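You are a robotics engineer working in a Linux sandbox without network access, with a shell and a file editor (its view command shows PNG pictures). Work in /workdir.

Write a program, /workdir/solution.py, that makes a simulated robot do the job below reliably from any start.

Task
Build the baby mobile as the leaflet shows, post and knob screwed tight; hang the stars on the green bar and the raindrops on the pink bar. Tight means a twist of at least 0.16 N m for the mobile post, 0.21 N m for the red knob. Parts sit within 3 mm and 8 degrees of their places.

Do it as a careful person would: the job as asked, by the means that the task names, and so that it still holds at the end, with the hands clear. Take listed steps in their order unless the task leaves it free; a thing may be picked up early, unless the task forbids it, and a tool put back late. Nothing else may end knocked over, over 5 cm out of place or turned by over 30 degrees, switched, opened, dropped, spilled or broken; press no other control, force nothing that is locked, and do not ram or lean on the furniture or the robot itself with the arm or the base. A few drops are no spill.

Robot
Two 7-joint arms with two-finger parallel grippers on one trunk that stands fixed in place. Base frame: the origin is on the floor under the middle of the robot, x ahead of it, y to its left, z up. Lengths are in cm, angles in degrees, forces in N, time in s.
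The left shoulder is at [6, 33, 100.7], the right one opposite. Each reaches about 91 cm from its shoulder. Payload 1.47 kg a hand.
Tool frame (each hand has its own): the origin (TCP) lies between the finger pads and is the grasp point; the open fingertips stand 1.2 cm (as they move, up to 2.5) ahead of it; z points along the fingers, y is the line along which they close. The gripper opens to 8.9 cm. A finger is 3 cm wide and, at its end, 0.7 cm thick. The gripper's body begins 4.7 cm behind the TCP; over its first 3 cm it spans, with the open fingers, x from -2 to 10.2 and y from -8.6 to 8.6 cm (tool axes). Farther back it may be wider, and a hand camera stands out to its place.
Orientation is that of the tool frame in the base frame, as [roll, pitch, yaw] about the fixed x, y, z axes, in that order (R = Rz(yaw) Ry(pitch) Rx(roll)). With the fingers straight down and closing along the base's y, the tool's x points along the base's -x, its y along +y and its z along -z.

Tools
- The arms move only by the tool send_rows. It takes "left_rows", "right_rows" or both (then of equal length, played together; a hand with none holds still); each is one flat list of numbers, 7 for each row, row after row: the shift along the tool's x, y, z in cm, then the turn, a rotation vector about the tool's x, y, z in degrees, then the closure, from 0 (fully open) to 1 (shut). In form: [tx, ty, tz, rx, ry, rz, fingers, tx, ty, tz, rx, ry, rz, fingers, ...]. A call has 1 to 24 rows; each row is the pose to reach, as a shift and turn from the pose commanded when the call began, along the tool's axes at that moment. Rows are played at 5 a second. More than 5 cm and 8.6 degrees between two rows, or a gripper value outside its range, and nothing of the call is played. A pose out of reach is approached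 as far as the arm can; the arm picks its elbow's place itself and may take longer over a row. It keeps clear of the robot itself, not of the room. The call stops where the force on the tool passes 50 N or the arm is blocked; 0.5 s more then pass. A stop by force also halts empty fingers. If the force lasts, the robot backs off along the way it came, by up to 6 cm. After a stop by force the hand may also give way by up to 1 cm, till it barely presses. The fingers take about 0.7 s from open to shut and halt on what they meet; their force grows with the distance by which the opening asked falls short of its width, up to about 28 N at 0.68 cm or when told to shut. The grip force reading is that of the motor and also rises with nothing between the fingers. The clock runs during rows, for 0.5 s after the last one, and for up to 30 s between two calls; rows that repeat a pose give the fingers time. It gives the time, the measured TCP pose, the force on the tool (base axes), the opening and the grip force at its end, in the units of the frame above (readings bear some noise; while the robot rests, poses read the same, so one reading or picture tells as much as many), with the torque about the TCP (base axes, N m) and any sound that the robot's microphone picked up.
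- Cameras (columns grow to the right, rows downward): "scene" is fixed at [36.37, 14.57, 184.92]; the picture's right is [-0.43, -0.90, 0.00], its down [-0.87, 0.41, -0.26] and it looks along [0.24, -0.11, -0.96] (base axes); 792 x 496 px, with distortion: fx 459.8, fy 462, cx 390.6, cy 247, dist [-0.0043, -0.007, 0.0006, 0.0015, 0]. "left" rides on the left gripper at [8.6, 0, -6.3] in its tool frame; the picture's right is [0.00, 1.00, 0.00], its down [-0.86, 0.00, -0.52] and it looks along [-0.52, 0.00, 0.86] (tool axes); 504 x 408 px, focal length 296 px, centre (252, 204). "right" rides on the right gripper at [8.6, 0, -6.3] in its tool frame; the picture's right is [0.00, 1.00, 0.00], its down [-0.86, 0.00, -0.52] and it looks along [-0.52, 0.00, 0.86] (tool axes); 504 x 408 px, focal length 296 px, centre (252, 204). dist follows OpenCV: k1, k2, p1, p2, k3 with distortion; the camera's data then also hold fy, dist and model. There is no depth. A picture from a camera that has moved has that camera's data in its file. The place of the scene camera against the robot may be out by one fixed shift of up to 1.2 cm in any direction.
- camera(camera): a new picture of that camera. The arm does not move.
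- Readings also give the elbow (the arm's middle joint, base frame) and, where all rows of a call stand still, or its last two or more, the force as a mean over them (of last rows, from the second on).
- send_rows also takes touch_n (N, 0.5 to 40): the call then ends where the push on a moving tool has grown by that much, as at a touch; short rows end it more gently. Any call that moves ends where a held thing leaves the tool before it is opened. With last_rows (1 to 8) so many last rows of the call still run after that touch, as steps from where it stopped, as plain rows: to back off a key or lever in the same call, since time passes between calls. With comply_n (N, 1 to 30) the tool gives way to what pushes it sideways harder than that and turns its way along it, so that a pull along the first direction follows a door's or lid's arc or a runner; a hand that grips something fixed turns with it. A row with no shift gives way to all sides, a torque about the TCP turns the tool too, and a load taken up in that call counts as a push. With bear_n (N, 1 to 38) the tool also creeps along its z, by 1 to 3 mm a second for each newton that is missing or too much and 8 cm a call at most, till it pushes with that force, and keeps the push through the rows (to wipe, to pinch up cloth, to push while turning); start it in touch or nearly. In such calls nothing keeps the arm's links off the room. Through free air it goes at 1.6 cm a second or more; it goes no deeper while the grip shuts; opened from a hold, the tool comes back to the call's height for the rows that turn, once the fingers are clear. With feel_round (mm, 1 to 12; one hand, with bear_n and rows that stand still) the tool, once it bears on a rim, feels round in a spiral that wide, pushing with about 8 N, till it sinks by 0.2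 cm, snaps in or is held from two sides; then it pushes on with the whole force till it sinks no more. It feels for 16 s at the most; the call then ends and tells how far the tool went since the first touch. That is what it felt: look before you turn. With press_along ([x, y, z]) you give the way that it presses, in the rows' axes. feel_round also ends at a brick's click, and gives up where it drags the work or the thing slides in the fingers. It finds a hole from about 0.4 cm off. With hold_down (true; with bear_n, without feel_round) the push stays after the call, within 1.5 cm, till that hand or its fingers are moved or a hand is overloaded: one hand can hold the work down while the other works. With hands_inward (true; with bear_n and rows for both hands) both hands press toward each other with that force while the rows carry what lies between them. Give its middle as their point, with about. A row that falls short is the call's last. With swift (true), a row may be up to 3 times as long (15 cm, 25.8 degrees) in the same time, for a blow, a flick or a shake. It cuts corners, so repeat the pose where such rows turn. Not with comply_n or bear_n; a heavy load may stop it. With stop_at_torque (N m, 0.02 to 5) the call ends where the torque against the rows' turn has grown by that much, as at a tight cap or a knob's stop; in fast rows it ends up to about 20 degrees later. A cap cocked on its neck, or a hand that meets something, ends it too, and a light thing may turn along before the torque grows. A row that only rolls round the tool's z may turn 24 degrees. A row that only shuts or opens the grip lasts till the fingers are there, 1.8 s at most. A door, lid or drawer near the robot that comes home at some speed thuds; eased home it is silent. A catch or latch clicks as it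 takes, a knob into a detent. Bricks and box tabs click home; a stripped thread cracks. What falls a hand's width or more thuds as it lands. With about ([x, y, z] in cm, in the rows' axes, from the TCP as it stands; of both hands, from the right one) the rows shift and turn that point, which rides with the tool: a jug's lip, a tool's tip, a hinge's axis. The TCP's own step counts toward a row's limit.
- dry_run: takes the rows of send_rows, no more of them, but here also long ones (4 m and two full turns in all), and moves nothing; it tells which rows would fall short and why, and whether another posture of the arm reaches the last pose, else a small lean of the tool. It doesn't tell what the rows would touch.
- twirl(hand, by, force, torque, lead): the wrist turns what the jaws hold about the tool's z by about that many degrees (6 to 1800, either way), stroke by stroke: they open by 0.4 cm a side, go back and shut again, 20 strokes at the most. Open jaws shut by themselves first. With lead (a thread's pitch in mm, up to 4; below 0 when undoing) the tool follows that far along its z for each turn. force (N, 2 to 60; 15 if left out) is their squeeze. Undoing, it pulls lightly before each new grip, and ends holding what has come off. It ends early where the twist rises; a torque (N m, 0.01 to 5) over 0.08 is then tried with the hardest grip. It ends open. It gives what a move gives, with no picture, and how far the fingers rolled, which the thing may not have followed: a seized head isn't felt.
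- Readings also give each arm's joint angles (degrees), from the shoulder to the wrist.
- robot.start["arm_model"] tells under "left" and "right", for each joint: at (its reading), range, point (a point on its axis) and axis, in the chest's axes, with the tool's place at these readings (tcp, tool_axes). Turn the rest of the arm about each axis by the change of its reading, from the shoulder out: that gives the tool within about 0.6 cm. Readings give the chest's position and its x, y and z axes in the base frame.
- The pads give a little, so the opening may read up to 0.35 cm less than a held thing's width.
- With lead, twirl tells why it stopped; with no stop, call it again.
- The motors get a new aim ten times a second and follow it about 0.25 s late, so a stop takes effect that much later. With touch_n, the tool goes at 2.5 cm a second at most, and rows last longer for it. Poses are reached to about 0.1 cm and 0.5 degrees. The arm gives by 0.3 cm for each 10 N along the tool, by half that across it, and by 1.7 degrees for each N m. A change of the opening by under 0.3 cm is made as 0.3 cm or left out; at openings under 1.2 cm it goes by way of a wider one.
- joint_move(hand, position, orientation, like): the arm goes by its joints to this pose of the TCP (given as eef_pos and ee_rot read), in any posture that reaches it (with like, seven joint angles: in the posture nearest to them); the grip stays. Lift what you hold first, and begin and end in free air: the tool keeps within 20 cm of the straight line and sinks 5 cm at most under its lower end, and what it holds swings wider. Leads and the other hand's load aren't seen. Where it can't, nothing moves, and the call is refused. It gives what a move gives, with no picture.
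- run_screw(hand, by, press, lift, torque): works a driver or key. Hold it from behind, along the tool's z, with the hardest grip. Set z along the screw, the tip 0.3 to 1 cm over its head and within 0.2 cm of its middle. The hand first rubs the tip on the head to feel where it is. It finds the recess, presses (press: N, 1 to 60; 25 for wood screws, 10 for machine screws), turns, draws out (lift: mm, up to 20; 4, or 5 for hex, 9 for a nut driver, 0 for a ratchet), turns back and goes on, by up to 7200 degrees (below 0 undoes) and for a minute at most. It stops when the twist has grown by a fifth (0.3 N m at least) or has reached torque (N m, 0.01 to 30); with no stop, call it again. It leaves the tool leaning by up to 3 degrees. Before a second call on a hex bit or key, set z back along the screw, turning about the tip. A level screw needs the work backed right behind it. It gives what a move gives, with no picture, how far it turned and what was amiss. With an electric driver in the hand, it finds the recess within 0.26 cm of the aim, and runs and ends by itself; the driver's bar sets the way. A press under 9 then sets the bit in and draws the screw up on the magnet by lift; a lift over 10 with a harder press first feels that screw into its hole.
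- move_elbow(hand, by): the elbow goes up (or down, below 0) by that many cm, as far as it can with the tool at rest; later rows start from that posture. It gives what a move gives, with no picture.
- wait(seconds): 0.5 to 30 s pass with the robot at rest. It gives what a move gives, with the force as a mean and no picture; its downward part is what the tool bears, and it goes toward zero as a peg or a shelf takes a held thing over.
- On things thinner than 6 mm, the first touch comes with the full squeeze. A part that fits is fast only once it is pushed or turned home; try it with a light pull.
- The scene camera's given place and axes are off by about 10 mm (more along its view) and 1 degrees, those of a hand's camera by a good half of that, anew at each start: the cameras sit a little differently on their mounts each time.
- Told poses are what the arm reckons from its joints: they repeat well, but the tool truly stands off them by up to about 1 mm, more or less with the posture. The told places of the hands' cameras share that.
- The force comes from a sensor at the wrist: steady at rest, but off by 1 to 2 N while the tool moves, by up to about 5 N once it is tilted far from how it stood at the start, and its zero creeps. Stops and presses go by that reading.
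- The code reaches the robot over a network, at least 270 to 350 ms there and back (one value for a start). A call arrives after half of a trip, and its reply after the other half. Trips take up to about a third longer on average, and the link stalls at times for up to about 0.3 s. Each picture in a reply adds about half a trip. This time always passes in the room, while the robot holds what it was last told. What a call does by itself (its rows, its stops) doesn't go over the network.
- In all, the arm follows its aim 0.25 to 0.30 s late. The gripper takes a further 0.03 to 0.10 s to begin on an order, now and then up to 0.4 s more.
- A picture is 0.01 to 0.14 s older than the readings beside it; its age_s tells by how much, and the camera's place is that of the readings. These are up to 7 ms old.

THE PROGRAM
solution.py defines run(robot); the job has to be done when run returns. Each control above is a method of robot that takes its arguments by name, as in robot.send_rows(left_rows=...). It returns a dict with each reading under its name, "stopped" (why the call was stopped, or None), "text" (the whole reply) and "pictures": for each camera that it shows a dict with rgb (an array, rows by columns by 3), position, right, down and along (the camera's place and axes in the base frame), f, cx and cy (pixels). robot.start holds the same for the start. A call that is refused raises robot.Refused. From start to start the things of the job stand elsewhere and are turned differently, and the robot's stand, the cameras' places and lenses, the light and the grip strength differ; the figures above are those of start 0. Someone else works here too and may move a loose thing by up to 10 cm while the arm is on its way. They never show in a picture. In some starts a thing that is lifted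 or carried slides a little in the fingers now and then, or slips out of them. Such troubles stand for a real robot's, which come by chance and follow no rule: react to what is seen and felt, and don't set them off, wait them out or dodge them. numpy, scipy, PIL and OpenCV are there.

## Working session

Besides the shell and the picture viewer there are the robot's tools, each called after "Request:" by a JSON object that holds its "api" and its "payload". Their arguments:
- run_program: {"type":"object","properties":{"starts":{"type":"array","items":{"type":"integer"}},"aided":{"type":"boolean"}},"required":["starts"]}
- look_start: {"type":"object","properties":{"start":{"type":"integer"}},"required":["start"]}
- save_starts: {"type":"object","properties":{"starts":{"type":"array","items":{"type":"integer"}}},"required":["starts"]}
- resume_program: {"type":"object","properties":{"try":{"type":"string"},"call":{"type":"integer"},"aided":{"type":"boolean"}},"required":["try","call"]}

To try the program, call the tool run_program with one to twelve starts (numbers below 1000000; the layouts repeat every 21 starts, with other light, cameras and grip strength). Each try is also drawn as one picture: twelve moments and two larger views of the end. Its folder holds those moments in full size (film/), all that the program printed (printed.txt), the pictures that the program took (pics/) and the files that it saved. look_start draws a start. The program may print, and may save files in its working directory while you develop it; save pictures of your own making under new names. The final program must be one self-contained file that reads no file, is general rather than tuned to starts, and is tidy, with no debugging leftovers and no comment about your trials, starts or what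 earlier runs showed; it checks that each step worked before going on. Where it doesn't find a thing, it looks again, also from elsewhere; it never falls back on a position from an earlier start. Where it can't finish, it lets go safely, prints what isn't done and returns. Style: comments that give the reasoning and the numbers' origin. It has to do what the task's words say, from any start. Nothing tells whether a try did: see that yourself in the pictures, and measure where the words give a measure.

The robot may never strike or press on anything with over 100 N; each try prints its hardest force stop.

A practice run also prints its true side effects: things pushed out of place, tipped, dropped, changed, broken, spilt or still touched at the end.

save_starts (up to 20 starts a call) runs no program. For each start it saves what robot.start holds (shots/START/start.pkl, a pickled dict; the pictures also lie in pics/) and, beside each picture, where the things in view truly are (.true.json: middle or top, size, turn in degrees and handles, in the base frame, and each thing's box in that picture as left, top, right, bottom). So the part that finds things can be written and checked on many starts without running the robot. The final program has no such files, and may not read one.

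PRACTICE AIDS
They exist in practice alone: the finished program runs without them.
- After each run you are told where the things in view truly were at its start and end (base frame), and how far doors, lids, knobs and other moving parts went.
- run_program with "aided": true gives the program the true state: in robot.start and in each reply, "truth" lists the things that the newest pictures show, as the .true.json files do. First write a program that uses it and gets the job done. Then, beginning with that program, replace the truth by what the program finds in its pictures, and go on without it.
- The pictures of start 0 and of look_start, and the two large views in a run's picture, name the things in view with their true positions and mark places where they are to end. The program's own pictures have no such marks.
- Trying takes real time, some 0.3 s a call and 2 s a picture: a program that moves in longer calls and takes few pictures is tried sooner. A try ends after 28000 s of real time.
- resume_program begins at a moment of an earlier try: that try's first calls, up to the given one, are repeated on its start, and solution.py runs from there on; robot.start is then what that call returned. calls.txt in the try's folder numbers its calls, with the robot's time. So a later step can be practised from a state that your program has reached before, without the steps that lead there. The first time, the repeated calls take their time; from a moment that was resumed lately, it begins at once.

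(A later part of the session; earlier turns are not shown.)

```bash
cd /workdir; ls; wc -l m/*; cat mk.sh; cat w/cfg.json; cat m/9_dev.py; cat w/x1.py; cat w/ed.py; cat w/L; cat w/dv.py
```

```text
m
mk.sh
pics
runs
shots
solution.py
start0
w
   121 m/0_head.py
   260 m/1_parts.py
   345 m/2_vision.py
   332 m/3_arm.py
   217 m/4_bench.py
   275 m/5_handle.py
   434 m/6_job.py
   127 m/9_dev.py
  2111 total
#!/bin/bash
# mk.sh [final]
cd /workdir
if [ "$1" = final ]; then cat m/[0-8]*.py > solution.py; else cat m/[0-9]*.py > solution.py; fi
OMP_NUM_THREADS=1 python -c "import solution" && wc -l solution.py
{"resume":["/workdir/runs/017_start1/state_277.pkl"],"exp":"/workdir/w/x1.py"}


# ================================================================ DEVELOPMENT HOOKS
import pickle as _pk, os as _os, time as _time, traceback as _tb, json as _json, inspect as _insp
np.set_printoptions(precision=2, suppress=True, linewidth=200)
_S = dict(n=0, t=0.0, truth={}, job=None, depth=0)
_CFG = _json.load(open('/workdir/w/cfg.json'))
import builtins as _bi
def print(*a, **k):
    with open('log.txt', 'a') as f: _bi.print(*a, file=f)
def _log(*a): print(f"[{_S['n']} {_S['t']:.0f}s]", *a)
class _Robot:
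    def __init__(s, r):
        s._r, s.start, s.Refused = r, r.start, r.Refused; s._note(r.start)
    def _note(s, rep):
        _S['t'] = rep.get('t', _S['t']) or _S['t']; _S['last'] = rep
        if rep.get('truth'): _S['truth'] = rep['truth']
    def __getattr__(s, name):
        f = getattr(s._r, name)
        def g(**k):
            _S['n'] += 1
            try: rep = f(**k)
            except s.Refused as e:
                _log('REFUSED', name, str(e)[:200]); raise
            s._note(rep)
            snd = [l for l in rep.get('text', '').split('\n') if 'sound' in l.lower() or 'heard' in l.lower()]
            if snd: _log('   SOUND', snd)
            return rep
        return g
def _p(pose):
    r = Rotation.from_matrix(pose[:3, :3]).as_euler('xyz', degrees=True)
    return f"{place(pose)} {np.round(r, 1)}"
def _truth(body):
    key = {'foot': 'foot', 'green bar': 'green', 'pink bar': 'pink'}.get(body.name, body.name)
    T = [t for t in (_S['truth'] or []) if key in t['name']]
    if not T or body.pose is None: return ''
    pose = body.holder.pose @ body.pose if body.holder else body.pose
    c = carry(pose, (FOOT if key == 'foot' else body.shape).centre[None])[0]
    t = min(T, key=lambda t: norm(np.array(t['centre']) - c))
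    return f"err {c - np.array(t['centre'])} tyaw {t['yaw']} ttilt {t.get('tilt')}"
def _wrap(cls, name, before=None, after=None):
    f = getattr(cls, name)
    def g(self, *a, **k):
        if before: before(self, *a, **k)
        t0 = _time.process_time()
        r = f(self, *a, **k)
        if after: after(self, r, *a, **k)
        if _time.process_time() - t0 > 8 and name in ('plan', 'route', 'sought', 'choose_ornament', 'check_grip'): _log('   slow', name, round(_time.process_time() - t0))
        return r
    setattr(cls, name, g)
def _nm(a): return ' '.join(x.name if isinstance(x, Body) else x.side if isinstance(x, Arm) else f'{x:.2f}' if isinstance(x, (int, float)) else '' for x in a)
def _bel(self, r, body, result, sure=True):
    if result is None: _log('  believe', body.name, 'None')
    elif sure or not r or _CFG.get('verbose'): _log('  believe', body.name, r, f'sup {result.support:.2f} n {result.good:.0f}', _p(result.body.pose), 'held' if body.holder else '', _truth(result.body))
_wrap(Bench, 'believe', after=_bel)
for _n in 'find take move_aside set_down push slide_foot bring lower start_thread tighten turn_mobile withdraw give_up'.split():
    _wrap(Job, _n, before=lambda self, *a, _n=_n, **k: _log(_n, _nm(a)))
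_wrap(Job, 'sight_mobile', after=lambda self, r, v: _log('  mobile', _p(self.mobile.pose), _truth(self.mobile)))
_wrap(Job, 'misfit', after=lambda self, r, part, seat, *a: _log('  misfit', part.name, None if r is None else _p(r), _truth(part.at(self.mobile.pose @ seat))))
_wrap(Job, 'choose_ornament', after=lambda self, r, *a: _log('  choose', r[0].name, r[0].middle, r[1]))
_wrap(Job, 'fetch', after=lambda self, r, body, e: _log('  fetched', r[0].side, 'goal tool', _p(self.over_seat(body, r[1].seat, 0)), 'in hand', _p(body.pose)))
for _n in ('plan', 'sought'): _wrap(Job, _n)
_wrap(Job, 'check_grip', after=lambda self, r, arm, v: _log('  in hand', _p(arm.held.pose), 'first', _p(arm.first_seen), _truth(arm.held)))
cv2.setNumThreads(1)
_wrap(Arm, 'route', after=lambda self, r, goal, *a: r is None and _log('  no route', _p(goal)))
_wrap(Arm, 'grip', after=lambda self, r, w: _log('  grip', self.side, r, f'{self.gap:.2f}/{w}', _p(self.pose), 'F', self.force))
def _snd(self, r, poses, **o):
    if r or 'bear_n' in o:
        h = ''
        if self.held and self.held.shape in PLACES: h = f"h={_S['job'].height_over(self.held, PLACES[self.held.shape][0]):.2f}"
        _log('  send', {k: v for k, v in o.items() if k != 'press_along'}, (r or '')[:50], _p(self.pose), 'F', self.force, 'T', self.torque, h)
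_wrap(Arm, 'send', after=_snd)
def _look(self, v):
    if _CFG.get('views'): _dump((v, [b.at(b.pose) for b in _S['job'].bodies if b.pose is not None]), f"view_{_S['n']}.pkl")
_wrap(Arm, 'look', after=_look)
def _named():
    return {k: v for k, v in globals().items() if isinstance(v, (Shape, type)) and getattr(v, '__module__', None) in (Shape.__module__, None) or isinstance(v, Shape)}
class _P(_pk.Pickler):
    def persistent_id(s, o):
        if isinstance(o, _Robot): return 'ROBOT'
        if any(o is f for f in FINGERS): return 'F%d' % [o is f for f in FINGERS].index(True)
        return s.names.get(id(o))
def _dump(o, name):
    with open(name, 'wb') as f:
        p = _P(f); p.names = {id(v): k for k, v in _named().items()}; p.dump(o)
def _load(name, robot=None):
    class U(_pk.Unpickler):
        def persistent_load(s, k): return robot if k == 'ROBOT' else FINGERS[int(k[1])] if k in ('F0', 'F1') else globals()[k]
    return U(open(name, 'rb')).load()
_attempt = Job.attempt
def _att(self, step, *a):
    _S['job'] = self; _S['step'] = _S.get('step', -1) + 1
    if _S['step'] < _S.get('from', 0): return True
    if _S['step'] > _CFG.get('until', 99): raise SystemExit
    def logged(*a):
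        _dump((self, _S['step']), f"state_{_S['n']}.pkl"); _log('=== STEP', _S['step'], step.__name__, _nm(a))
        try: return step(*a)
        except Trouble as e: _log('TROUBLE', e, '<', ' < '.join(f.name for f in _tb.extract_tb(e.__traceback__)[::-1] if f.name not in ('g', 'logged'))); raise
    return _attempt(self, logged, *a)
Job.attempt = _att
_run, _Job = run, Job
def run(robot):
    global Job
    robot = _Robot(robot)
    if 'arm_model' not in robot.start:
        import glob as _g
        best = None
        for f in _CFG['resume']:
            job, step = _load(f, robot)
            d = sum(norm(place(a.pose) - robot.start[a.side + '_eef_pos']) for a in job.arms)
            if best is None or d < best[0]: best = d, job, step, f
        _, job, _S['from'], f = best
        _S['n'] = int(f.split('_')[-1][:-4]); print('resumed', f, best[0])
        for a in job.arms: a.read(robot.start)
        if _CFG.get('exp'):
            _S['job'] = job
            try: exec(open(_CFG['exp']).read(), dict(globals(), job=job, robot=robot))
            except Exception: print(_tb.format_exc())
            return
        class Job(_Job):
            def __new__(cls, r):
                globals()['Job'] = _Job
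                return job
    try: _run(robot)
    except SystemExit: pass
    except Exception: print(_tb.format_exc()); _bi.print(_tb.format_exc()[-600:])
    _log('END cpu', round(_time.process_time()))
arm=job.builder; over,width=top_hold(POST)
start=arm.upright(place(job.mobile.pose@PLACES[POST][0])+over*Z,-140)
arm.approach(start); print('idle',arm.force,arm.torque); arm.grip(width)
arm.send(arm.pose@turns(Z,(-3,-6,-9,-12,-15)),bear_n=12)
arm.send(arm.pose@turns(Z,(-3,-6,-9)),bear_n=12)
arm.send(arm.pose@turns(Z,(0,0,0)),bear_n=5)
arm.send(arm.pose@turns(Z,(20,40,60,80)),bear_n=5,stop_at_torque=0.09); print(_S['last']['text'])
arm.rest(); print(arm.torque)
for push in (10,10,10,10,10,10,10,10,10,15,15,15,20,20,20,25,25,25,30,30,30):
    arm.send(arm.pose@turns(Z,(0,0,2,4)),bear_n=push)
    robot.camera(camera='left'); print('      ',[(t['name'][7:],t['yaw']) for t in _S['truth'] if 'foot' in t['name'] or 'post' in t['name']])
arm.send([arm.pose@shift(-1.0*Z)]); arm.fingers(4)
def ed(f,*pairs):
    p='/workdir/m/'+f; s=open(p).read()
    for a,b in zip(pairs[::2],pairs[1::2]):
        assert s.count(a)==1,(s.count(a),a)
        s=s.replace(a,b)
    open(p,'w').write(s)
def between(f,a,b,new):
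    p='/workdir/m/'+f; s=open(p).read()
    assert s.count(a)==1,(s.count(a),a)
    i=s.index(a); j=s.index(b,i) if b else len(s)
    open(p,'w').write(s[:i]+new+s[j:])
#!/bin/bash
# L run_start from to : compact log between call numbers
f=/workdir/runs/$1/log.txt; [ -f $f ] || f=/workdir/runs/$1/printed.txt
awk -v a=${2:-0} -v b=${3:-99999} '{ if (match($0,/^\[[0-9]+ /)) n=substr($0,2,RLENGTH-2)+0; if (n>=a && n<=b) print }' $f | grep -v "^Trying\|withdraw\|^Done" | sed -e "s/ the row's line, as far along as the tool got//; s/; the commanded pose is now the measured one//; s/'//g; s/  */ /g; s/\[ /[/g; s/ \]/]/g; s/ [0-9]*s\]/]/; s/believe //; s/ True sup//; s/ttilt/tt/; s/tyaw/ty/" | cut -c1-${W:-170}
import sys,glob,pickle,os,json,time
sys.path.insert(0,'/workdir')
exec(''.join(open(f).read() for f in sorted(glob.glob('/workdir/m/[0-9]*.py'))))
exec(open('/workdir/w/dbg.py').read())
def lv(run,n):
    v,B=_load(f'/workdir/runs/{run}/view_{n}.pkl')
    return v,B
def byname(B,n): return [b for b in B if b.name==n][0]
def st(run,n=None):
    ns=sorted(int(f.split('_')[-1][:-4]) for f in glob.glob(f'/workdir/runs/{run}/state_*.pkl'))
    n=ns[-1] if n is None else max(k for k in ns if k<=n)
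    job,step=_load(f'/workdir/runs/{run}/state_{n}.pkl'); _S['job']=job
    return job
import builtins; print=builtins.print
def _log(*a): pass
```

```bash
cd /workdir; cat m/0_head.py m/1_parts.py
```

```text
"""Builds the baby mobile: foot, post, drum, green bar, pink bar, knob, stars, raindrops.

Every part has a solid model. Its outline is fitted to the edges in the pictures, on the table,
in the fingers and on the mobile. A small planner chooses arm, grip and path from those poses.
Each step looks, acts and checks; one that did not work is begun again from a fresh look.

Units are cm, degrees, N and N m. A pose is a 4 x 4 matrix; most functions also take stacks.
"""
import contextlib
import copy
import functools
import itertools
from collections import namedtuple

import cv2
import numpy as np
from scipy.spatial import ConvexHull, cKDTree
from scipy.spatial.transform import Rotation

TABLE = 74.0  # height of the table top
X, Y, Z = np.eye(3)


class Trouble(Exception):
    """An attempt did not work; its step may be begun again from a fresh look."""


# ---------------------------------------------------------------- geometry

def norm(v):
    return np.linalg.norm(v, axis=-1)


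def unit(v):
    return v / np.maximum(norm(v), 1e-9)[..., None]


def ramp(value, zero, one):
    return np.clip((value - zero) / (one - zero), 0, 1)


def wrap(angle, period=360):
    return (angle + period / 2) % period - period / 2


def shift(offset):
    offset = np.asarray(offset, float)
    pose = np.tile(np.eye(4), offset.shape[:-1] + (1, 1))
    pose[..., :3, 3] = offset
    return pose


def turn(rotation_vector):
    vector = np.asarray(rotation_vector, float)
    pose = shift(np.zeros_like(vector))
    pose[..., :3, :3] = Rotation.from_rotvec(vector, degrees=True).as_matrix()
    return pose


def turns(axis, angles):
    return turn(np.outer(angles, axis))


def swing(pose, point, rotation_vector):
    """The pose after a turn about a point, both in the outer frame."""
    return shift(point) @ turn(rotation_vector) @ shift(-point) @ pose


def frame(z, x, origin=(0, 0, 0)):
    z = unit(np.asarray(z, float))
    y = unit(np.cross(z, x))
    pose = shift(origin)
    pose[:3, :3] = np.column_stack([np.cross(y, z), y, z])
    return pose


def place(pose):
    return pose[..., :3, 3]


def rotation_vector(pose):
    return Rotation.from_matrix(pose[..., :3, :3]).as_rotvec(degrees=True)


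def carry(pose, points):
    """Points of the pose's own frame, in the outer frame."""
    return points @ np.swapaxes(pose[..., :3, :3], -1, -2) + place(pose)[..., None, :]


def heading(v):
    return np.degrees(np.arctan2(v[..., 1], v[..., 0]))


def toward(angle):
    return np.array([np.cos(np.radians(angle)), np.sin(np.radians(angle)), 0])


def angle_between(a, b):
    return np.degrees(np.arccos(np.clip(np.sum(unit(a) * unit(b), -1), -1, 1)))


def thin(points, cell):
    """Indices of one point for each grid cell."""
    return np.unique(np.floor(points / cell).astype(int), axis=0, return_index=True)[1]


def grid(reach, cell):
    """Points of a level square grid round the origin."""
    steps = np.arange(-reach, reach, cell)
    return np.stack(np.meshgrid(steps, steps, [0.0]), -1).reshape(-1, 3)


def level_distance(a, b):
    return norm((a - b)[..., :2])


inverse = np.linalg.inv


def alike(a, b, distance, angle):
    return norm(place(a) - place(b)) < distance and norm(rotation_vector(a @ inverse(b))) < angle


# ---------------------------------------------------------------- solid models

class Piece:
    """A convex solid of one colour, with sample points along its edges and on its faces."""

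    def __init__(self, colour, corners):
        corners = np.asarray(corners, float)
        hull = ConvexHull(corners)
        self.colour, self.corners = colour, corners
        self.centre = corners.mean(0)
        self.radius = norm(corners - self.centre).max()
        self.planes = hull.equations[thin(hull.equations + 5e-5, 1e-4)]
        edges, skin = [], []
        for i, (triangle, neighbours) in enumerate(zip(hull.simplices, hull.neighbors)):
            for k, j in enumerate(neighbours):
                if i < j and hull.equations[i, :3] @ hull.equations[j, :3] < 0.99999:
                    a, b = corners[np.delete(triangle, k)]
                    count = int(norm(b - a) / 0.25) + 1
                    rest = np.r_[unit(b - a), self.centre, hull.equations[i], hull.equations[j]]
                    points = a + np.outer((np.arange(count) + 0.5) / count, b - a)
                    edges.append(np.c_[points, np.tile(rest, (count, 1))])
            a, b, c = corners[triangle]
            u, v = np.meshgrid(*(np.linspace(0, 1, int(norm(side) / 0.5) + 2)
                                 for side in (b - a, c - a)))
            inside = u + v <= 1
            skin.append(a + np.outer(u[inside], b - a) + np.outer(v[inside], c - a))
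        self.edges = np.vstack(edges)  # point, direction, piece's centre, the two faces' planes
        self.skin = np.vstack(skin)


def box(colour, xs, ys, zs):
    return Piece(colour, list(itertools.product(xs, ys, zs)))


def lathe(colour, profile, axis=Z, sides=24):
    """A round piece from (radius, position along the axis) pairs."""
    spokes = carry(turns(axis, np.arange(sides) * 360 / sides), Y[None])[:, 0]
    return Piece(colour, np.vstack([r * spokes + h * axis for r, h in profile]))


def hole(radius, height):
    """The mouth of a hole, drawn as a thin disc on its face."""
    return lathe('hole', [(radius, height - 0.01), (radius, height + 0.01)])


# A place to grip: the pads close along the axis, and the fingertips reach past the point by an
# overlap between least and most. The planner prefers grips of low cost.
Grip = namedtuple('Grip', 'point axis width least most cost')
SAME, SPINS = np.eye(4)[None], turns(Z, range(0, 360, 15))


class Shape:
    """A kind of part.

    rests: turns that lay it on a stable side, those that suit the job better first.
    twins: turns that leave it as it was.
    """

    def __init__(self, colour, pieces, rests=SAME, twins=SAME, grips=()):
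        self.colour, self.pieces, self.twins, self.grips = colour, pieces, twins, grips
        self.corners = np.vstack([p.corners for p in pieces])
        self.centre = (self.corners.min(0) + self.corners.max(0)) / 2
        self.radius = norm(self.corners - self.centre).max()
        self.edges = np.vstack([p.edges for p in pieces])
        self.edge_colours = np.concatenate([[p.colour] * len(p.edges) for p in pieces])
        skin = np.vstack([p.skin for p in pieces])
        self.skin = skin[thin(skin, 0.5)]
        rests = np.array(rests) @ shift(-self.centre)
        self.rests = shift(np.outer(-carry(rests, self.corners)[..., 2].min(1), Z)) @ rests

    def distance(self, points):
        """How far the points are outside it: exact off its faces, a little short off its edges."""
        return np.min([(points @ p.planes[:, :3].T + p.planes[:, 3]).max(-1) for p in self.pieces], 0)

    def plus(self, other, pose, colour=None):
        """This shape with another one added to it."""
        added = [Piece(colour or p.colour, carry(pose, p.corners)) for p in other.pieces]
        return Shape(self.colour, self.pieces + added)

    def rest_of(self, pose):
        """The number of the rest that is nearest to this pose."""
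        ups = (pose @ self.twins)[:, 2, :3]
        return int((ups @ self.rests[:, 2, :3].T).max(0).argmax())


def cross_bar(colour, notch):
    """A bar along x; its half-depth notch is on top (notch = 1) or underneath (-1)."""
    def block(xs, zs):  # with its long edges rounded
        return Piece(colour, [*itertools.product(xs, (-1.2, 1.2), np.multiply(zs, 0.88)),
                              *itertools.product(xs, (-1.12, 1.12), zs)])

    pieces = [block((-1.225, 1.225), (0, -0.8 * notch)), hole(0.55, 0), hole(0.55, -0.8 * notch)]
    bead = [(0.43, 12.53), (0.7, 12.88), (0.71, 13.36), (0.3, 13.8)]
    for end in (-1, 1):
        pieces += [block((1.225 * end, 10 * end), (-0.8, 0.8)), lathe('wood', bead, X * end, 12),
                   lathe('wood', [(0.43, 10), (0.43, 12.6)], X * end, 12)]
    # 3.4 cm off the middle the fingers clear the other bar and leave the hole in view.
    grips = [Grip(X * x, axis, width, -0.1, 0.9, x / 3 - 1) for x in (3.4, 5.8, 8.3)
             for axis, width in ((Y, 2.4), (Z, 1.6))]
    return Shape(colour, pieces, turns(X, (0, 90, 180)), turns(Z, (0, 180)), grips)


def ornament(colour, polygons, middle, edge_rests, body_grips):
    """An ornament cut from 1.6 cm board: its ring round the z axis, its body toward -x."""
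    ring = [[r * toward(b) for r in (1.15, 1.8) for b in (a, a + 15)] for a in range(0, 360, 15)]
    pieces = [Piece(colour, [corner + z * Z for corner in polygon for z in (-0.8, 0.8)])
              for polygon in ring + polygons]
    rests = [np.eye(4)] + [frame(-toward(a), Z).T for a in edge_rests]
    grips = [Grip(0 * X, toward(90 + a), 3.6, -0.1, 0.9, abs(a) / 40) for a in range(-45, 46, 15)]
    grips += [Grip(middle, Z, 1.6, 0, 1.2, 1)] + body_grips
    return Shape(colour, pieces, rests, turns(X, (0, 180)), grips)


def star():
    middle = -4.17 * X
    arm = ((0, 0), (1.6, -36), (2.78, -3.5), (2.78, 3.5), (1.6, 36))
    arms = [[middle + r * toward(a + b) for r, b in arm] for a in range(0, 360, 72)]
    # One pad takes a point, the other the two points opposite.
    grips = [Grip(middle + 0.23 * toward(a), toward(a), 5.1, -0.1, 0.9, 2.5) for a in (72, -72)]
    return ornament('yellow', arms, middle, (180, 108), grips)


def raindrop():
    middle = -5.45 * X
    outline = [middle + 2.3 * toward(a) for a in range(60, 301, 10)]
    outline += [-1.65 * X + y * Y for y in (-0.5, 0.5)]
    grips = [Grip(middle, toward(90 + a), 4.6, -0.1, 0.9, 0.8) for a in (-15, 0, 15)]
    return ornament('blue', [outline], middle, (82,), grips)


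# Outer sizes are those of the parts; the inner ones were measured in close pictures of them.
FOOT = Shape('wood', [lathe('wood', [(7.5, 0), (7.52, 2.0), (7.2, 2.4)], sides=64),
                      lathe('steel', [(0.4, 2.4), (0.4, 3.7)], sides=12)],
             twins=SPINS, grips=[Grip(3.2 * Z, Y, 0.8, -0.25, 0.55, 0)])
# Lying, the post rests on its base and the end of its shaft. From above, the fingers only reach
# the shaft's last centimetre before the stud meets the palm.
POST = Shape('wood', [lathe('wood', [(2.2, 0), (2.2, 1.7), (1.25, 3.0)], sides=32),
                      lathe('wood', [(1.25, 3.0), (1.25, 17.0)]),
                      lathe('wood', [(0.5, 17.0), (0.5, 21.5)], sides=16),
                      lathe('steel', [(0.37, 21.5), (0.37, 22.8)], sides=12)],
             turns(Y, (0, 93.5)), SPINS,
             [Grip(Z * h, Y, 2.5, 0.35, 1.2, abs(h - 9) / 8) for h in (4.6, 7, 9.5, 12, 14.5)]
             + [Grip(Z * 16.45, Y, 2.5, 0.5, 0.55, 1.5)])
DRUM = Shape('white', [lathe('shade', [(2.8, -1.45), (2.8, 1.45)], sides=40),
                       *(lathe('white', [(2.8, z), (2.8, 0.98 * z)], sides=40) for z in (-1.5, 1.5)),
                       hole(0.55, 1.5), hole(0.55, -1.5)],
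             turns(Y, (0, 90)), np.vstack([SPINS, turn(180 * Y) @ SPINS]),
             [Grip(0 * Z, Y, 5.6, -0.3, 0.9, 0)])
KNOB = Shape('red', [lathe('red', [(1.03, -1.4), (1.6, -0.8), (1.6, 0.67), (0.85, 1.4)]),
                     hole(0.42, -1.4)],
             turns(Y, (0, 90, 180)), SPINS, [Grip(0 * Z, Y, 3.2, 0, 0.8, 0)])
GREEN, PINK, STAR, RAINDROP = cross_bar('green', 1), cross_bar('pink', -1), star(), raindrop()
# The leaflet is a 42 cm sheet that leans back over its base; its lower edge is the x axis.
LEAN = np.tan(np.radians(30))
LEAFLET = Shape('paper', [Piece('paper', [(x, y + (z - 0.3) * LEAN, z) for x in (-21, 21)
                                          for y in (0, 0.1) for z in (0.3, 26.5)]),
                          box('mask', (-21, 21), (0.8, 19.3), (0, 0.1))])

# Where each part belongs in the foot's frame, from stacking their heights. The pegs are free from
# 10 to 12.6 cm, and a ring hangs with its middle 0.72 cm under its peg's axis.
PLAY = 0.72
HUNG = turns(Z, (0, 180, 90, 270)) @ frame(X, Z, (11.3, 0, 23.2 - PLAY))
PLACES = {POST: [shift(2.4 * Z)], DRUM: [shift(20.9 * Z)], GREEN: [shift(23.2 * Z)],
          PINK: [shift(23.2 * Z) @ turn(90 * Z)], KNOB: [shift(25.4 * Z)],
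          STAR: HUNG[:2], RAINDROP: HUNG[2:]}


class Body:
    """A thing and where it is: in the base frame or, while it is held, in its tool's frame."""

    def __init__(self, name, shape, pose=None, holder=None):
        self.name, self.shape, self.pose, self.holder = name, shape, pose, holder
        self.sure = False  # whether a hand's camera has seen it there

    def at(self, pose):
        return Body(self.name, self.shape, pose, self.holder)

    def seen_from(self, view):
        """Its pose in the base frame at the time of that picture."""
        return view.tool @ self.pose if self.holder else self.pose

    @property
    def middle(self):
        return carry(self.pose, self.shape.centre[None])[0]


# ---------------------------------------------------------------- the hand's own shape

OPEN = 8.88  # widest opening
PAD = 1.5    # half a finger's width


def fingertip(gap):
    """How far the fingertips stand ahead of the TCP: the linkage draws them back as it opens."""
    return np.interp(gap, (0, 1.3, 2.7, 4.5, 6.2, OPEN), (2.44, 2.51, 2.53, 2.39, 2.1, 1.26))


# Each finger as its camera sees it, from the pad's face and the tip; fitted to many pictures.
# Pieces of the colour 'mask' only hide things.
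FINGERS = [Shape('black', [box('black', (-1.61, 1.61), (side * 0.055, side * 0.67), (-3.0, -0.44)),
                           box('black', (-1.39, 1.39), (side * -0.025, side * 0.055), (-5.5, -0.35)),
                           box('mask', (-1.3, 1.75), (side * 0.055, side * 1.0), (-6.5, -2.3)),
                           box('mask', (-1.0, 2.0), (side * 0.3, side * 4.5), (-8.0, -4.0))])
           for side in (-1, 1)]


def hand_balls(gap):
    """Balls (x, y, z, radius) in the tool frame that fill the hand at this opening."""
    tip, balls = fingertip(gap), []
    knuckle = np.array([np.interp(gap, (1.8, OPEN), ends) for ends in ((4.6, 7.2), (-4.7, -6.8))])
    for side in (-1, 1):
        balls += [(x, side * (gap / 2 + y), tip, 0) for x in (-PAD, PAD) for y in (0, 0.7)]
        for xs, depths, r in (((-1.15, 0, 1.15), (0.35, 1.0), 0.35),
                              ((-0.85, 0.85), (1.7, 2.7, 3.7), 0.65)):
            balls += [(x, side * (gap / 2 + r), tip - d, r) for x in xs for d in depths]
        for y, z in np.linspace((gap / 2 + 1.6, tip - 5), knuckle, 3):
            balls.append((0, side * y, z, 1.5))
        balls += [(0, side * 2.8, -7.3, 2.6), (0, side * 1.6, -11.5, 3.8)]
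    balls += [(0, 0, -7.3, 2.6), (-4.3, 0, -10.2, 2.5), (9.2, 0, -8.3, 2.1), (6.3, 0, -10.2, 1.5)]
    return np.array(balls + [(0, 0, z, 4.2) for z in (-16, -20, -24)])


class Holds(namedtuple('Holds', 'poses widths prices')):
    """Ways to hold a part: the tool's poses in the part's frame, and the widths between the pads."""

    def where(self, choice):
        return Holds(*(field[choice] for field in self))

    def dearer(self, extra):
        """With these prices added: the cheapest first, and those of infinite price left out."""
        prices = self.prices + extra
        order = np.argsort(prices)[:np.isfinite(prices).sum()]
        return Holds(self.poses, self.widths, prices).where(order)

    @property
    def count(self):
        return len(self.prices)


@functools.cache
def holds_of(shape):
    """Each grip from every side, at several depths, in the pads' middle or toward their edges."""
    around = (turns(Y, range(0, 360, 15))[:, None] @ turns(Z, (0, 180))).reshape(-1, 4, 4)
    found = []
    for grip in shape.grips:
        facing = X if grip.axis @ Z else Z
        base = frame(facing, np.cross(grip.axis, facing), grip.point)
        balls = hand_balls(grip.width + 0.6)
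        for overlap in np.arange(grip.most, grip.least - 0.01, -0.2):
            for aside in (0, -0.8, 0.8):
                poses = base @ around @ shift((aside, 0, overlap - fingertip(grip.width)))
                poses = poses[(shape.distance(carry(poses, balls[:, :3])) - balls[:, 3]).min(1) > 0.19]
                # A part's origin is its hole, which the camera should see.
                hidden = ramp(-place(inverse(poses))[:, 0], 1, 3)
                prices = grip.cost + 2 * (grip.most - overlap) + 0.8 * abs(aside) + hidden
                found += [(twin @ poses, np.full(len(poses), grip.width), prices) for twin in shape.twins]
    holds = Holds(*map(np.concatenate, zip(*found)))
    return holds.where(thin(holds.poses.reshape(-1, 16) + 0.0123, 0.05))
```

```bash
cd /workdir; cat m/3_arm.py
```

```text
# ---------------------------------------------------------------- arm kinematics

class Chain:
    """One arm's joints, in degrees, from the model that the robot gives at the start."""

    def __init__(self, start, side):
        model = start['arm_model'][side]
        chest, tool = shift(start['chest position']), shift(model['tcp'])
        chest[:3, :3] = np.transpose(start['chest axes'])
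        tool[:3, :3] = np.transpose(model['tool_axes'])
        self.tool = chest @ frame(tool[:3, 2], tool[:3, 0], place(tool))
        self.at, self.range = np.array(model['at']), np.array(model['range'])
        self.points = carry(chest, np.array(model['point']))
        self.axes = unit(np.array(model['axis']) @ chest[:3, :3].T)
        # With all joints at zero the arm stands straight up in the x-z plane.
        upright, points, axes = (part[0] for part in self.forward(np.zeros((1, 7))))
        self.shoulder = points[0]
        self.signs = np.sign(axes @ (Y + Z))
        links = np.diff(points[[0, 3, 4]], axis=0)
        self.lengths, self.slants = norm(links), np.arctan2(links[:, 0], links[:, 2])
        self.wrist_side, _, self.wrist_back = np.abs(place(upright) - points[4])

    def forward(self, joints):
        """Tool poses, joint points and joint axes for a stack of joint angles."""
        steps = turn(((joints - self.at)[..., None] * self.axes).reshape(-1, 3)).reshape(-1, 7, 4, 4)
        steps[..., :3, 3] = self.points - np.einsum('njab,jb->nja', steps[..., :3, :3], self.points)
        for j in range(1, 7):
            steps[:, j] = steps[:, j - 1] @ steps[:, j]
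        points = np.einsum('njab,jb->nja', steps[..., :3, :3], self.points) + place(steps)
        return steps[:, 6] @ self.tool, points, np.einsum('njab,jb->nja', steps[..., :3, :3], self.axes)

    def solve(self, poses):
        """Elbow-up joint angles for a stack of tool poses, and their strain (inf: out of reach)."""
        up, down = self.branch(poses, 1), self.branch(poses, -1)
        better = down[1] < up[1]
        return np.where(better[:, None], down[0], up[0]), np.where(better, down[1], up[1])

    def branch(self, poses, bend):
        """The wrist sits to the forearm's side of the tool's axis, so the two are found in turns."""
        along, (upper, fore) = poses[:, :3, 2], self.lengths
        back = place(poses) - self.wrist_back * along - self.shoulder
        forearm = unit(back) - 0.4 * Z
        for _ in range(6):
            side = -bend * unit(forearm - along * np.sum(forearm * along, 1, keepdims=True))
            wrist = back + self.wrist_side * side
            out, span = unit(wrist * (X + Y)), norm(wrist)
            elbow = np.arccos(np.clip((span ** 2 - upper ** 2 - fore ** 2) / (2 * upper * fore), -1, 1))
            lean = (np.arctan2(norm(wrist[:, :2]), wrist[:, 2])
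                    - np.arctan2(fore * np.sin(elbow), upper + fore * np.cos(elbow)))
            dip = (lean + elbow - self.slants[1])[:, None]
            before, forearm = forearm, out * np.sin(dip) + Z * np.cos(dip)
        hinge = np.cross(along, side)

        def roll(a, b, axis):
            return np.arctan2(np.sum(np.cross(a, b) * axis, 1), np.sum(a * b, 1))

        joints = np.degrees(np.column_stack([
            np.arctan2(out[:, 1], out[:, 0]), lean - self.slants[0], 0 * lean,
            elbow + self.slants[0] - self.slants[1], roll(np.cross(Z, out), hinge, forearm),
            roll(forearm, along, hinge), roll(-side, poses[:, :3, 0], along)])) * self.signs
        room = np.minimum(joints - self.range[:, 0], self.range[:, 1] - joints).min(1)
        elbow, wrist_turn, wrist_bend = np.degrees(elbow), np.abs(joints[:, 4]), np.abs(joints[:, 5])
        reached = (elbow > 12) & (room > 12) & (wrist_turn < 135) & (norm(forearm - before) < 0.02)
        # A straight elbow or wrist leaves the arm no way to make small corrections.
        strain = (2 * ramp(elbow, 40, 10) ** 2 + ramp(room, 40, 10) + ramp(wrist_bend, 35, 10)
                  + (wrist_turn / 110) ** 2 + (joints[:, 6] / 220) ** 2 + 0.5 * (bend < 0))
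        return joints, np.where(reached, strain, np.inf)

    def follow(self, poses, joints):
        """The joint angles by which the robot will track these rows, or None if it cannot.

        Like its controller, this takes the least joint motion from each row to the next.
        """
        path = []
        for pose in poses:
            before = joints
            for _ in range(8):
                now, points, axes = (part[0] for part in self.forward(joints[None]))
                error = np.r_[(place(pose) - place(now)) / 30,
                              np.radians(rotation_vector(pose @ inverse(now)))]
                if norm(error) < 2e-3:
                    break
                jacobian = np.vstack([np.cross(axes, place(now) - points).T / 30, axes.T])
                joints = joints + np.degrees(
                    jacobian.T @ np.linalg.solve(jacobian @ jacobian.T + 1e-3 * np.eye(6), error))
            room = np.minimum(joints - self.range[:, 0], self.range[:, 1] - joints).min()
            if norm(error) > 4e-3 or room < 2 or np.abs(joints - before).max() > 25:
                return None
            path.append(joints)

    def links(self, joints):
        """Balls along the forearm and wrist, for a stack of joint angles."""
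        points = self.forward(joints)[1]
        share = np.linspace(0, 1, 5)[:, None]
        return points[:, 3, None] * (1 - share) + points[:, 4, None] * share, np.full(5, 6.0)


def straight(start, goal, step=3.0, step_angle=7.0):
    """Rows along a straight line, with no more than these steps between them."""
    offset, vector = place(goal) - place(start), rotation_vector(goal @ inverse(start))
    count = int(max(norm(offset) / step, norm(vector) / step_angle)) + 1
    share = np.arange(1, count + 1)[:, None] / count
    poses = turn(share * vector) @ start
    poses[:, :3, 3] = place(start) + share * offset
    return poses


class Room:
    """What must not be touched: the table's plane and the skins of the given bodies."""

    FAR = 4.0  # larger gaps are all as good

    def __init__(self, bodies):
        points = [carry(b.pose, b.shape.skin) for b in bodies] + [np.zeros((1, 3))]
        self.tree = cKDTree(np.vstack(points))

    def gap(self, centres, radii, table=True):
        """For each set of balls, its least distance from anything."""
        distance = self.tree.query(centres, distance_upper_bound=np.max(radii) + self.FAR)[0]
        if table:
            distance = np.minimum(distance, centres[..., 2] - TABLE)
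        return np.minimum((distance - radii).min(-1), self.FAR)

    def hand_gap(self, poses, gap, table=True):
        balls = hand_balls(gap)
        return self.gap(carry(poses, balls[:, :3]), balls[:, 3], table)

    def body_gap(self, poses, shape, table=True):
        return self.gap(carry(poses, shape.skin[thin(shape.skin, 0.9)]), 0, table)


# ---------------------------------------------------------------- moving an arm

SPARE = 1.3  # how much wider than a part the fingers open


class Arm:
    """Moves one arm and keeps its latest readings."""

    def __init__(self, robot, side):
        self.robot, self.side = robot, side
        self.chain = Chain(robot.start, side)
        self.outward = np.sign(self.chain.shoulder[1])
        self.closure, self.held, self.parked = 0.0, None, False
        self.gripped = self.first_seen = None  # the held part's pose at first: as aimed, as fitted
        self.missed = []  # poses that it did not get to
        self.random = np.random.default_rng(0)
        self.read(robot.start)
        self.camera = Camera(robot.start['pictures'][side], self.pose)

    def read(self, reply):
        def reading(name):
            return np.array(reply[f'{self.side}_{name}'], float)

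        self.pose = shift(reading('eef_pos'))
        self.pose[:3, :3] = Rotation.from_euler('xyz', reading('ee_rot'), degrees=True).as_matrix()
        self.joints, self.gap = reading('joint angles'), float(reading('finger_gap'))
        self.force, self.torque = reading('contact_force'), reading('torque')

    def rest(self):
        self.read(self.robot.wait(seconds=0.5))

    def look(self):
        """A View from the hand, taken at rest so that picture and reading agree."""
        self.rest()
        picture = self.robot.camera(camera=self.side)['pictures'][self.side]
        fingers = [Body('finger', shape, shift((0, side * self.gap / 2, fingertip(self.gap))), self)
                   for shape, side in zip(FINGERS, (-1, 1))]
        return View(picture, self.camera, self.pose, fingers)

    def send(self, poses, **options):
        """Plays the poses as rows; tells why it stopped, if it did.

        Rows count from the measured pose, so each call also makes up for the last one's error.
        """
        for first in range(0, len(poses), 24):
            steps = inverse(self.pose) @ np.array(poses[first:first + 24])
            rows = np.c_[place(steps), rotation_vector(steps), np.full(len(steps), self.closure)]
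            reply = self.robot.send_rows(**{self.side + '_rows': rows.ravel().tolist()}, **options)
            self.read(reply)
            if self.held and self.gap < 0.3:
                lost = self.unload()
                lost.sure = False
                raise Trouble(f'the {lost.name} slipped out of the fingers')
            if reply['stopped']:
                return reply['stopped']
        return None

    def play(self, poses):
        self.parked = False
        stopped = self.send(poses)
        if stopped or norm(place(self.pose) - place(poses[-1])) > 1.0:
            self.missed.append(poses[-1])
            raise Trouble(f'the {self.side} arm did not arrive: {stopped or "out of reach"}')

    def line(self, goal, step=3.0, step_angle=7.0):
        self.play(straight(self.pose, goal, step, step_angle))

    def settle(self, goal):
        """Goes to a near pose as exactly as the readings can tell."""
        for _ in range(3):
            self.line(goal, 1.5, 5)
            if alike(goal, self.pose, 0.035, 0.16):
                break

    def feel(self, goal, step=0.2, force=3.0):
        """Goes slowly toward the goal; True if it touched something on the way."""
        return bool(self.send(straight(self.pose, goal, step, 2), touch_n=force))

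    def approach(self, goal):
        """Brings the empty fingers to a part, ready to stop should they meet something."""
        if not self.feel(goal, 0.4, 5):
            self.settle(goal)
        elif norm(place(goal) - place(self.pose)) > 0.4:
            self.missed.append(goal)
            raise Trouble(f'the {self.side} fingers met something')

    def fingers(self, gap):
        closure = float(np.clip(1 - gap / OPEN, 0, 1))
        if abs(closure - self.closure) > 0.01:
            self.closure = closure
            self.send([self.pose])

    def grip(self, width):
        """Shuts the fingers; True if they stop at that width. The pads give by up to 0.35 cm."""
        self.fingers(0)
        return -0.5 < self.gap - width < 0.3

    def let_go(self, back):
        """Opens a little and draws the fingers back along their length."""
        if self.closure == 1:
            self.fingers(self.gap + SPARE)
        self.line(self.pose @ shift(-back * Z), 1.5)

    def unload(self):
        """Books the held body as lying where it is now."""
        body, self.held = self.held, None
        body.pose, body.holder = self.pose @ body.pose, None
        return body

    def upright(self, point, roll):
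        """The tool pointing down at the point, rolled clockwise from the middle of the last joint."""
        pose = frame(-Z, point - self.chain.shoulder, point)
        return pose @ turn((roll + self.outward * self.chain.solve(pose[None])[0][0, 6]) * Z)

    def roll_to(self, goal, angle):
        """Rolls the empty hand by that angle about its own axis, and ends at the goal."""
        self.play(goal @ turns(Z, np.linspace(-angle, 0, int(abs(angle) / 20) + 2)))
        self.settle(goal)

    def clearance(self, room, poses, joints):
        """The least distance of hand, forearm and load from anything, for each pose."""
        gaps = np.minimum(room.hand_gap(poses, self.gap), room.gap(*self.chain.links(joints)))
        if self.held:
            gaps = np.minimum(gaps, room.body_gap(poses @ self.held.pose, self.held.shape))
        # The arm's own column stands under its shoulder; the hand is about 12 cm in radius.
        return np.minimum(gaps, norm((place(poses) - self.chain.shoulder)[:, :2]) - 22)

    def rows_along(self, corners):
        """Evenly spaced rows, and their joint angles, along a polyline of joint angles."""
        joints = np.vstack([np.linspace(a, b, int(np.abs(b - a).max() / 2) + 2)
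                            for a, b in zip(corners, corners[1:])])
        poses = self.chain.forward(joints)[0]
        steps = inverse(poses[:-1]) @ poses[1:]
        size = np.maximum(norm(place(steps)) / (3.0 if self.held else 4.0),
                          norm(rotation_vector(steps)) / 7.5)
        length = np.r_[0, np.cumsum(size)]
        marks = np.linspace(0, length[-1], int(length[-1]) + 2)
        joints = np.column_stack([np.interp(marks, length, column) for column in joints.T])
        return self.chain.forward(joints)[0], joints

    def route(self, goal, room, hazard):
        """Rows to the goal that keep clear of the room, or None.

        It tries the straight way in joint space, then ever longer detours over two random corners.
        hazard(points) is the price of carrying the load along those points.
        """
        (end,), (strain,) = self.chain.solve(goal[None])
        if strain == np.inf:
            return None
        start, count = self.joints, 400
        share = self.random.choice((0, 0.15, 0.35), (count, 2, 1)) * [[1], [-1]] + [[0], [1]]
        detour = self.random.normal((0, -14, 0, 6, 0, 0, 0), (14, 14, 0, 18, 0, 10, 0), (count, 2, 7))
        detour[..., 5] -= detour[..., 1] + detour[..., 3]  # the wrist keeps the tool's pitch
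        detour *= np.linspace(0, 1.5, count)[:, None, None]
        middle = np.clip(start + share * (end - start) + detour, *(self.chain.range + (8, -8)).T)
        corners = np.concatenate([np.tile(start, (count, 1, 1)), middle, np.tile(end, (count, 1, 1))], 1)
        halves = np.concatenate([corners, (corners[:, 1:] + corners[:, :-1]) / 2], 1)
        points = place(self.chain.forward(halves[:, [0, 4, 1, 5, 2, 6, 3]].reshape(-1, 7))[0])
        points = points.reshape(count, 7, 3)
        price = norm(np.diff(points, axis=1)).sum(1) + 0.1 * norm(np.diff(corners, axis=1)).sum(1)
        if self.held:
            price += hazard(points)
        at_ends = self.clearance(room, np.array([self.pose, goal]), np.array([start, end]))
        for margin in (2.5, 1.2):  # the arm cuts corners by about 1 cm
            for way in corners[np.argsort(price)]:
                poses, joints = self.rows_along(way)
                poses[-1] = goal
                gone = np.r_[0, np.cumsum(norm(np.diff(place(poses), axis=0)))]
                need = np.minimum(margin, np.minimum(at_ends[0] + gone / 8,
                                                     at_ends[1] + (gone[-1] - gone) / 8) - 0.25)
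                if (self.clearance(room, poses, joints) < need).any():
                    continue
                joints = self.chain.follow(poses, start)
                if joints is not None and room.gap(*self.chain.links(joints)).min() > 0.5:
                    return poses[1:]
        return None

    def strain(self, poses):
        """The price of each pose for this arm; poses like one that it has missed cost more."""
        strain = self.chain.solve(poses)[1]
        for missed in self.missed:
            parallel = norm((poses - missed)[:, :3, :3]).max(1) < 0.4
            strain += 3 * (parallel & (norm(place(poses) - place(missed)) < 12))
        return strain

    def park(self):
        """Also takes the elbow-up posture that all plans assume; rows slowly drift away from it."""
        joints = self.chain.solve(self.parking[None])[0][0]
        if np.abs(joints - self.joints).max() > 8:
            angles = Rotation.from_matrix(self.parking[:3, :3]).as_euler('xyz', degrees=True)
            self.read(self.robot.joint_move(hand=self.side, position=place(self.parking).tolist(),
                                            orientation=angles.tolist(), like=joints.tolist()))
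        self.parked = True

    @property
    def parking(self):
        """Beside the work, high over the table, the camera facing away from the robot."""
        return frame(-Z, X + 0.4 * self.outward * Y, self.chain.shoulder + (27, 12 * self.outward, 3))
```

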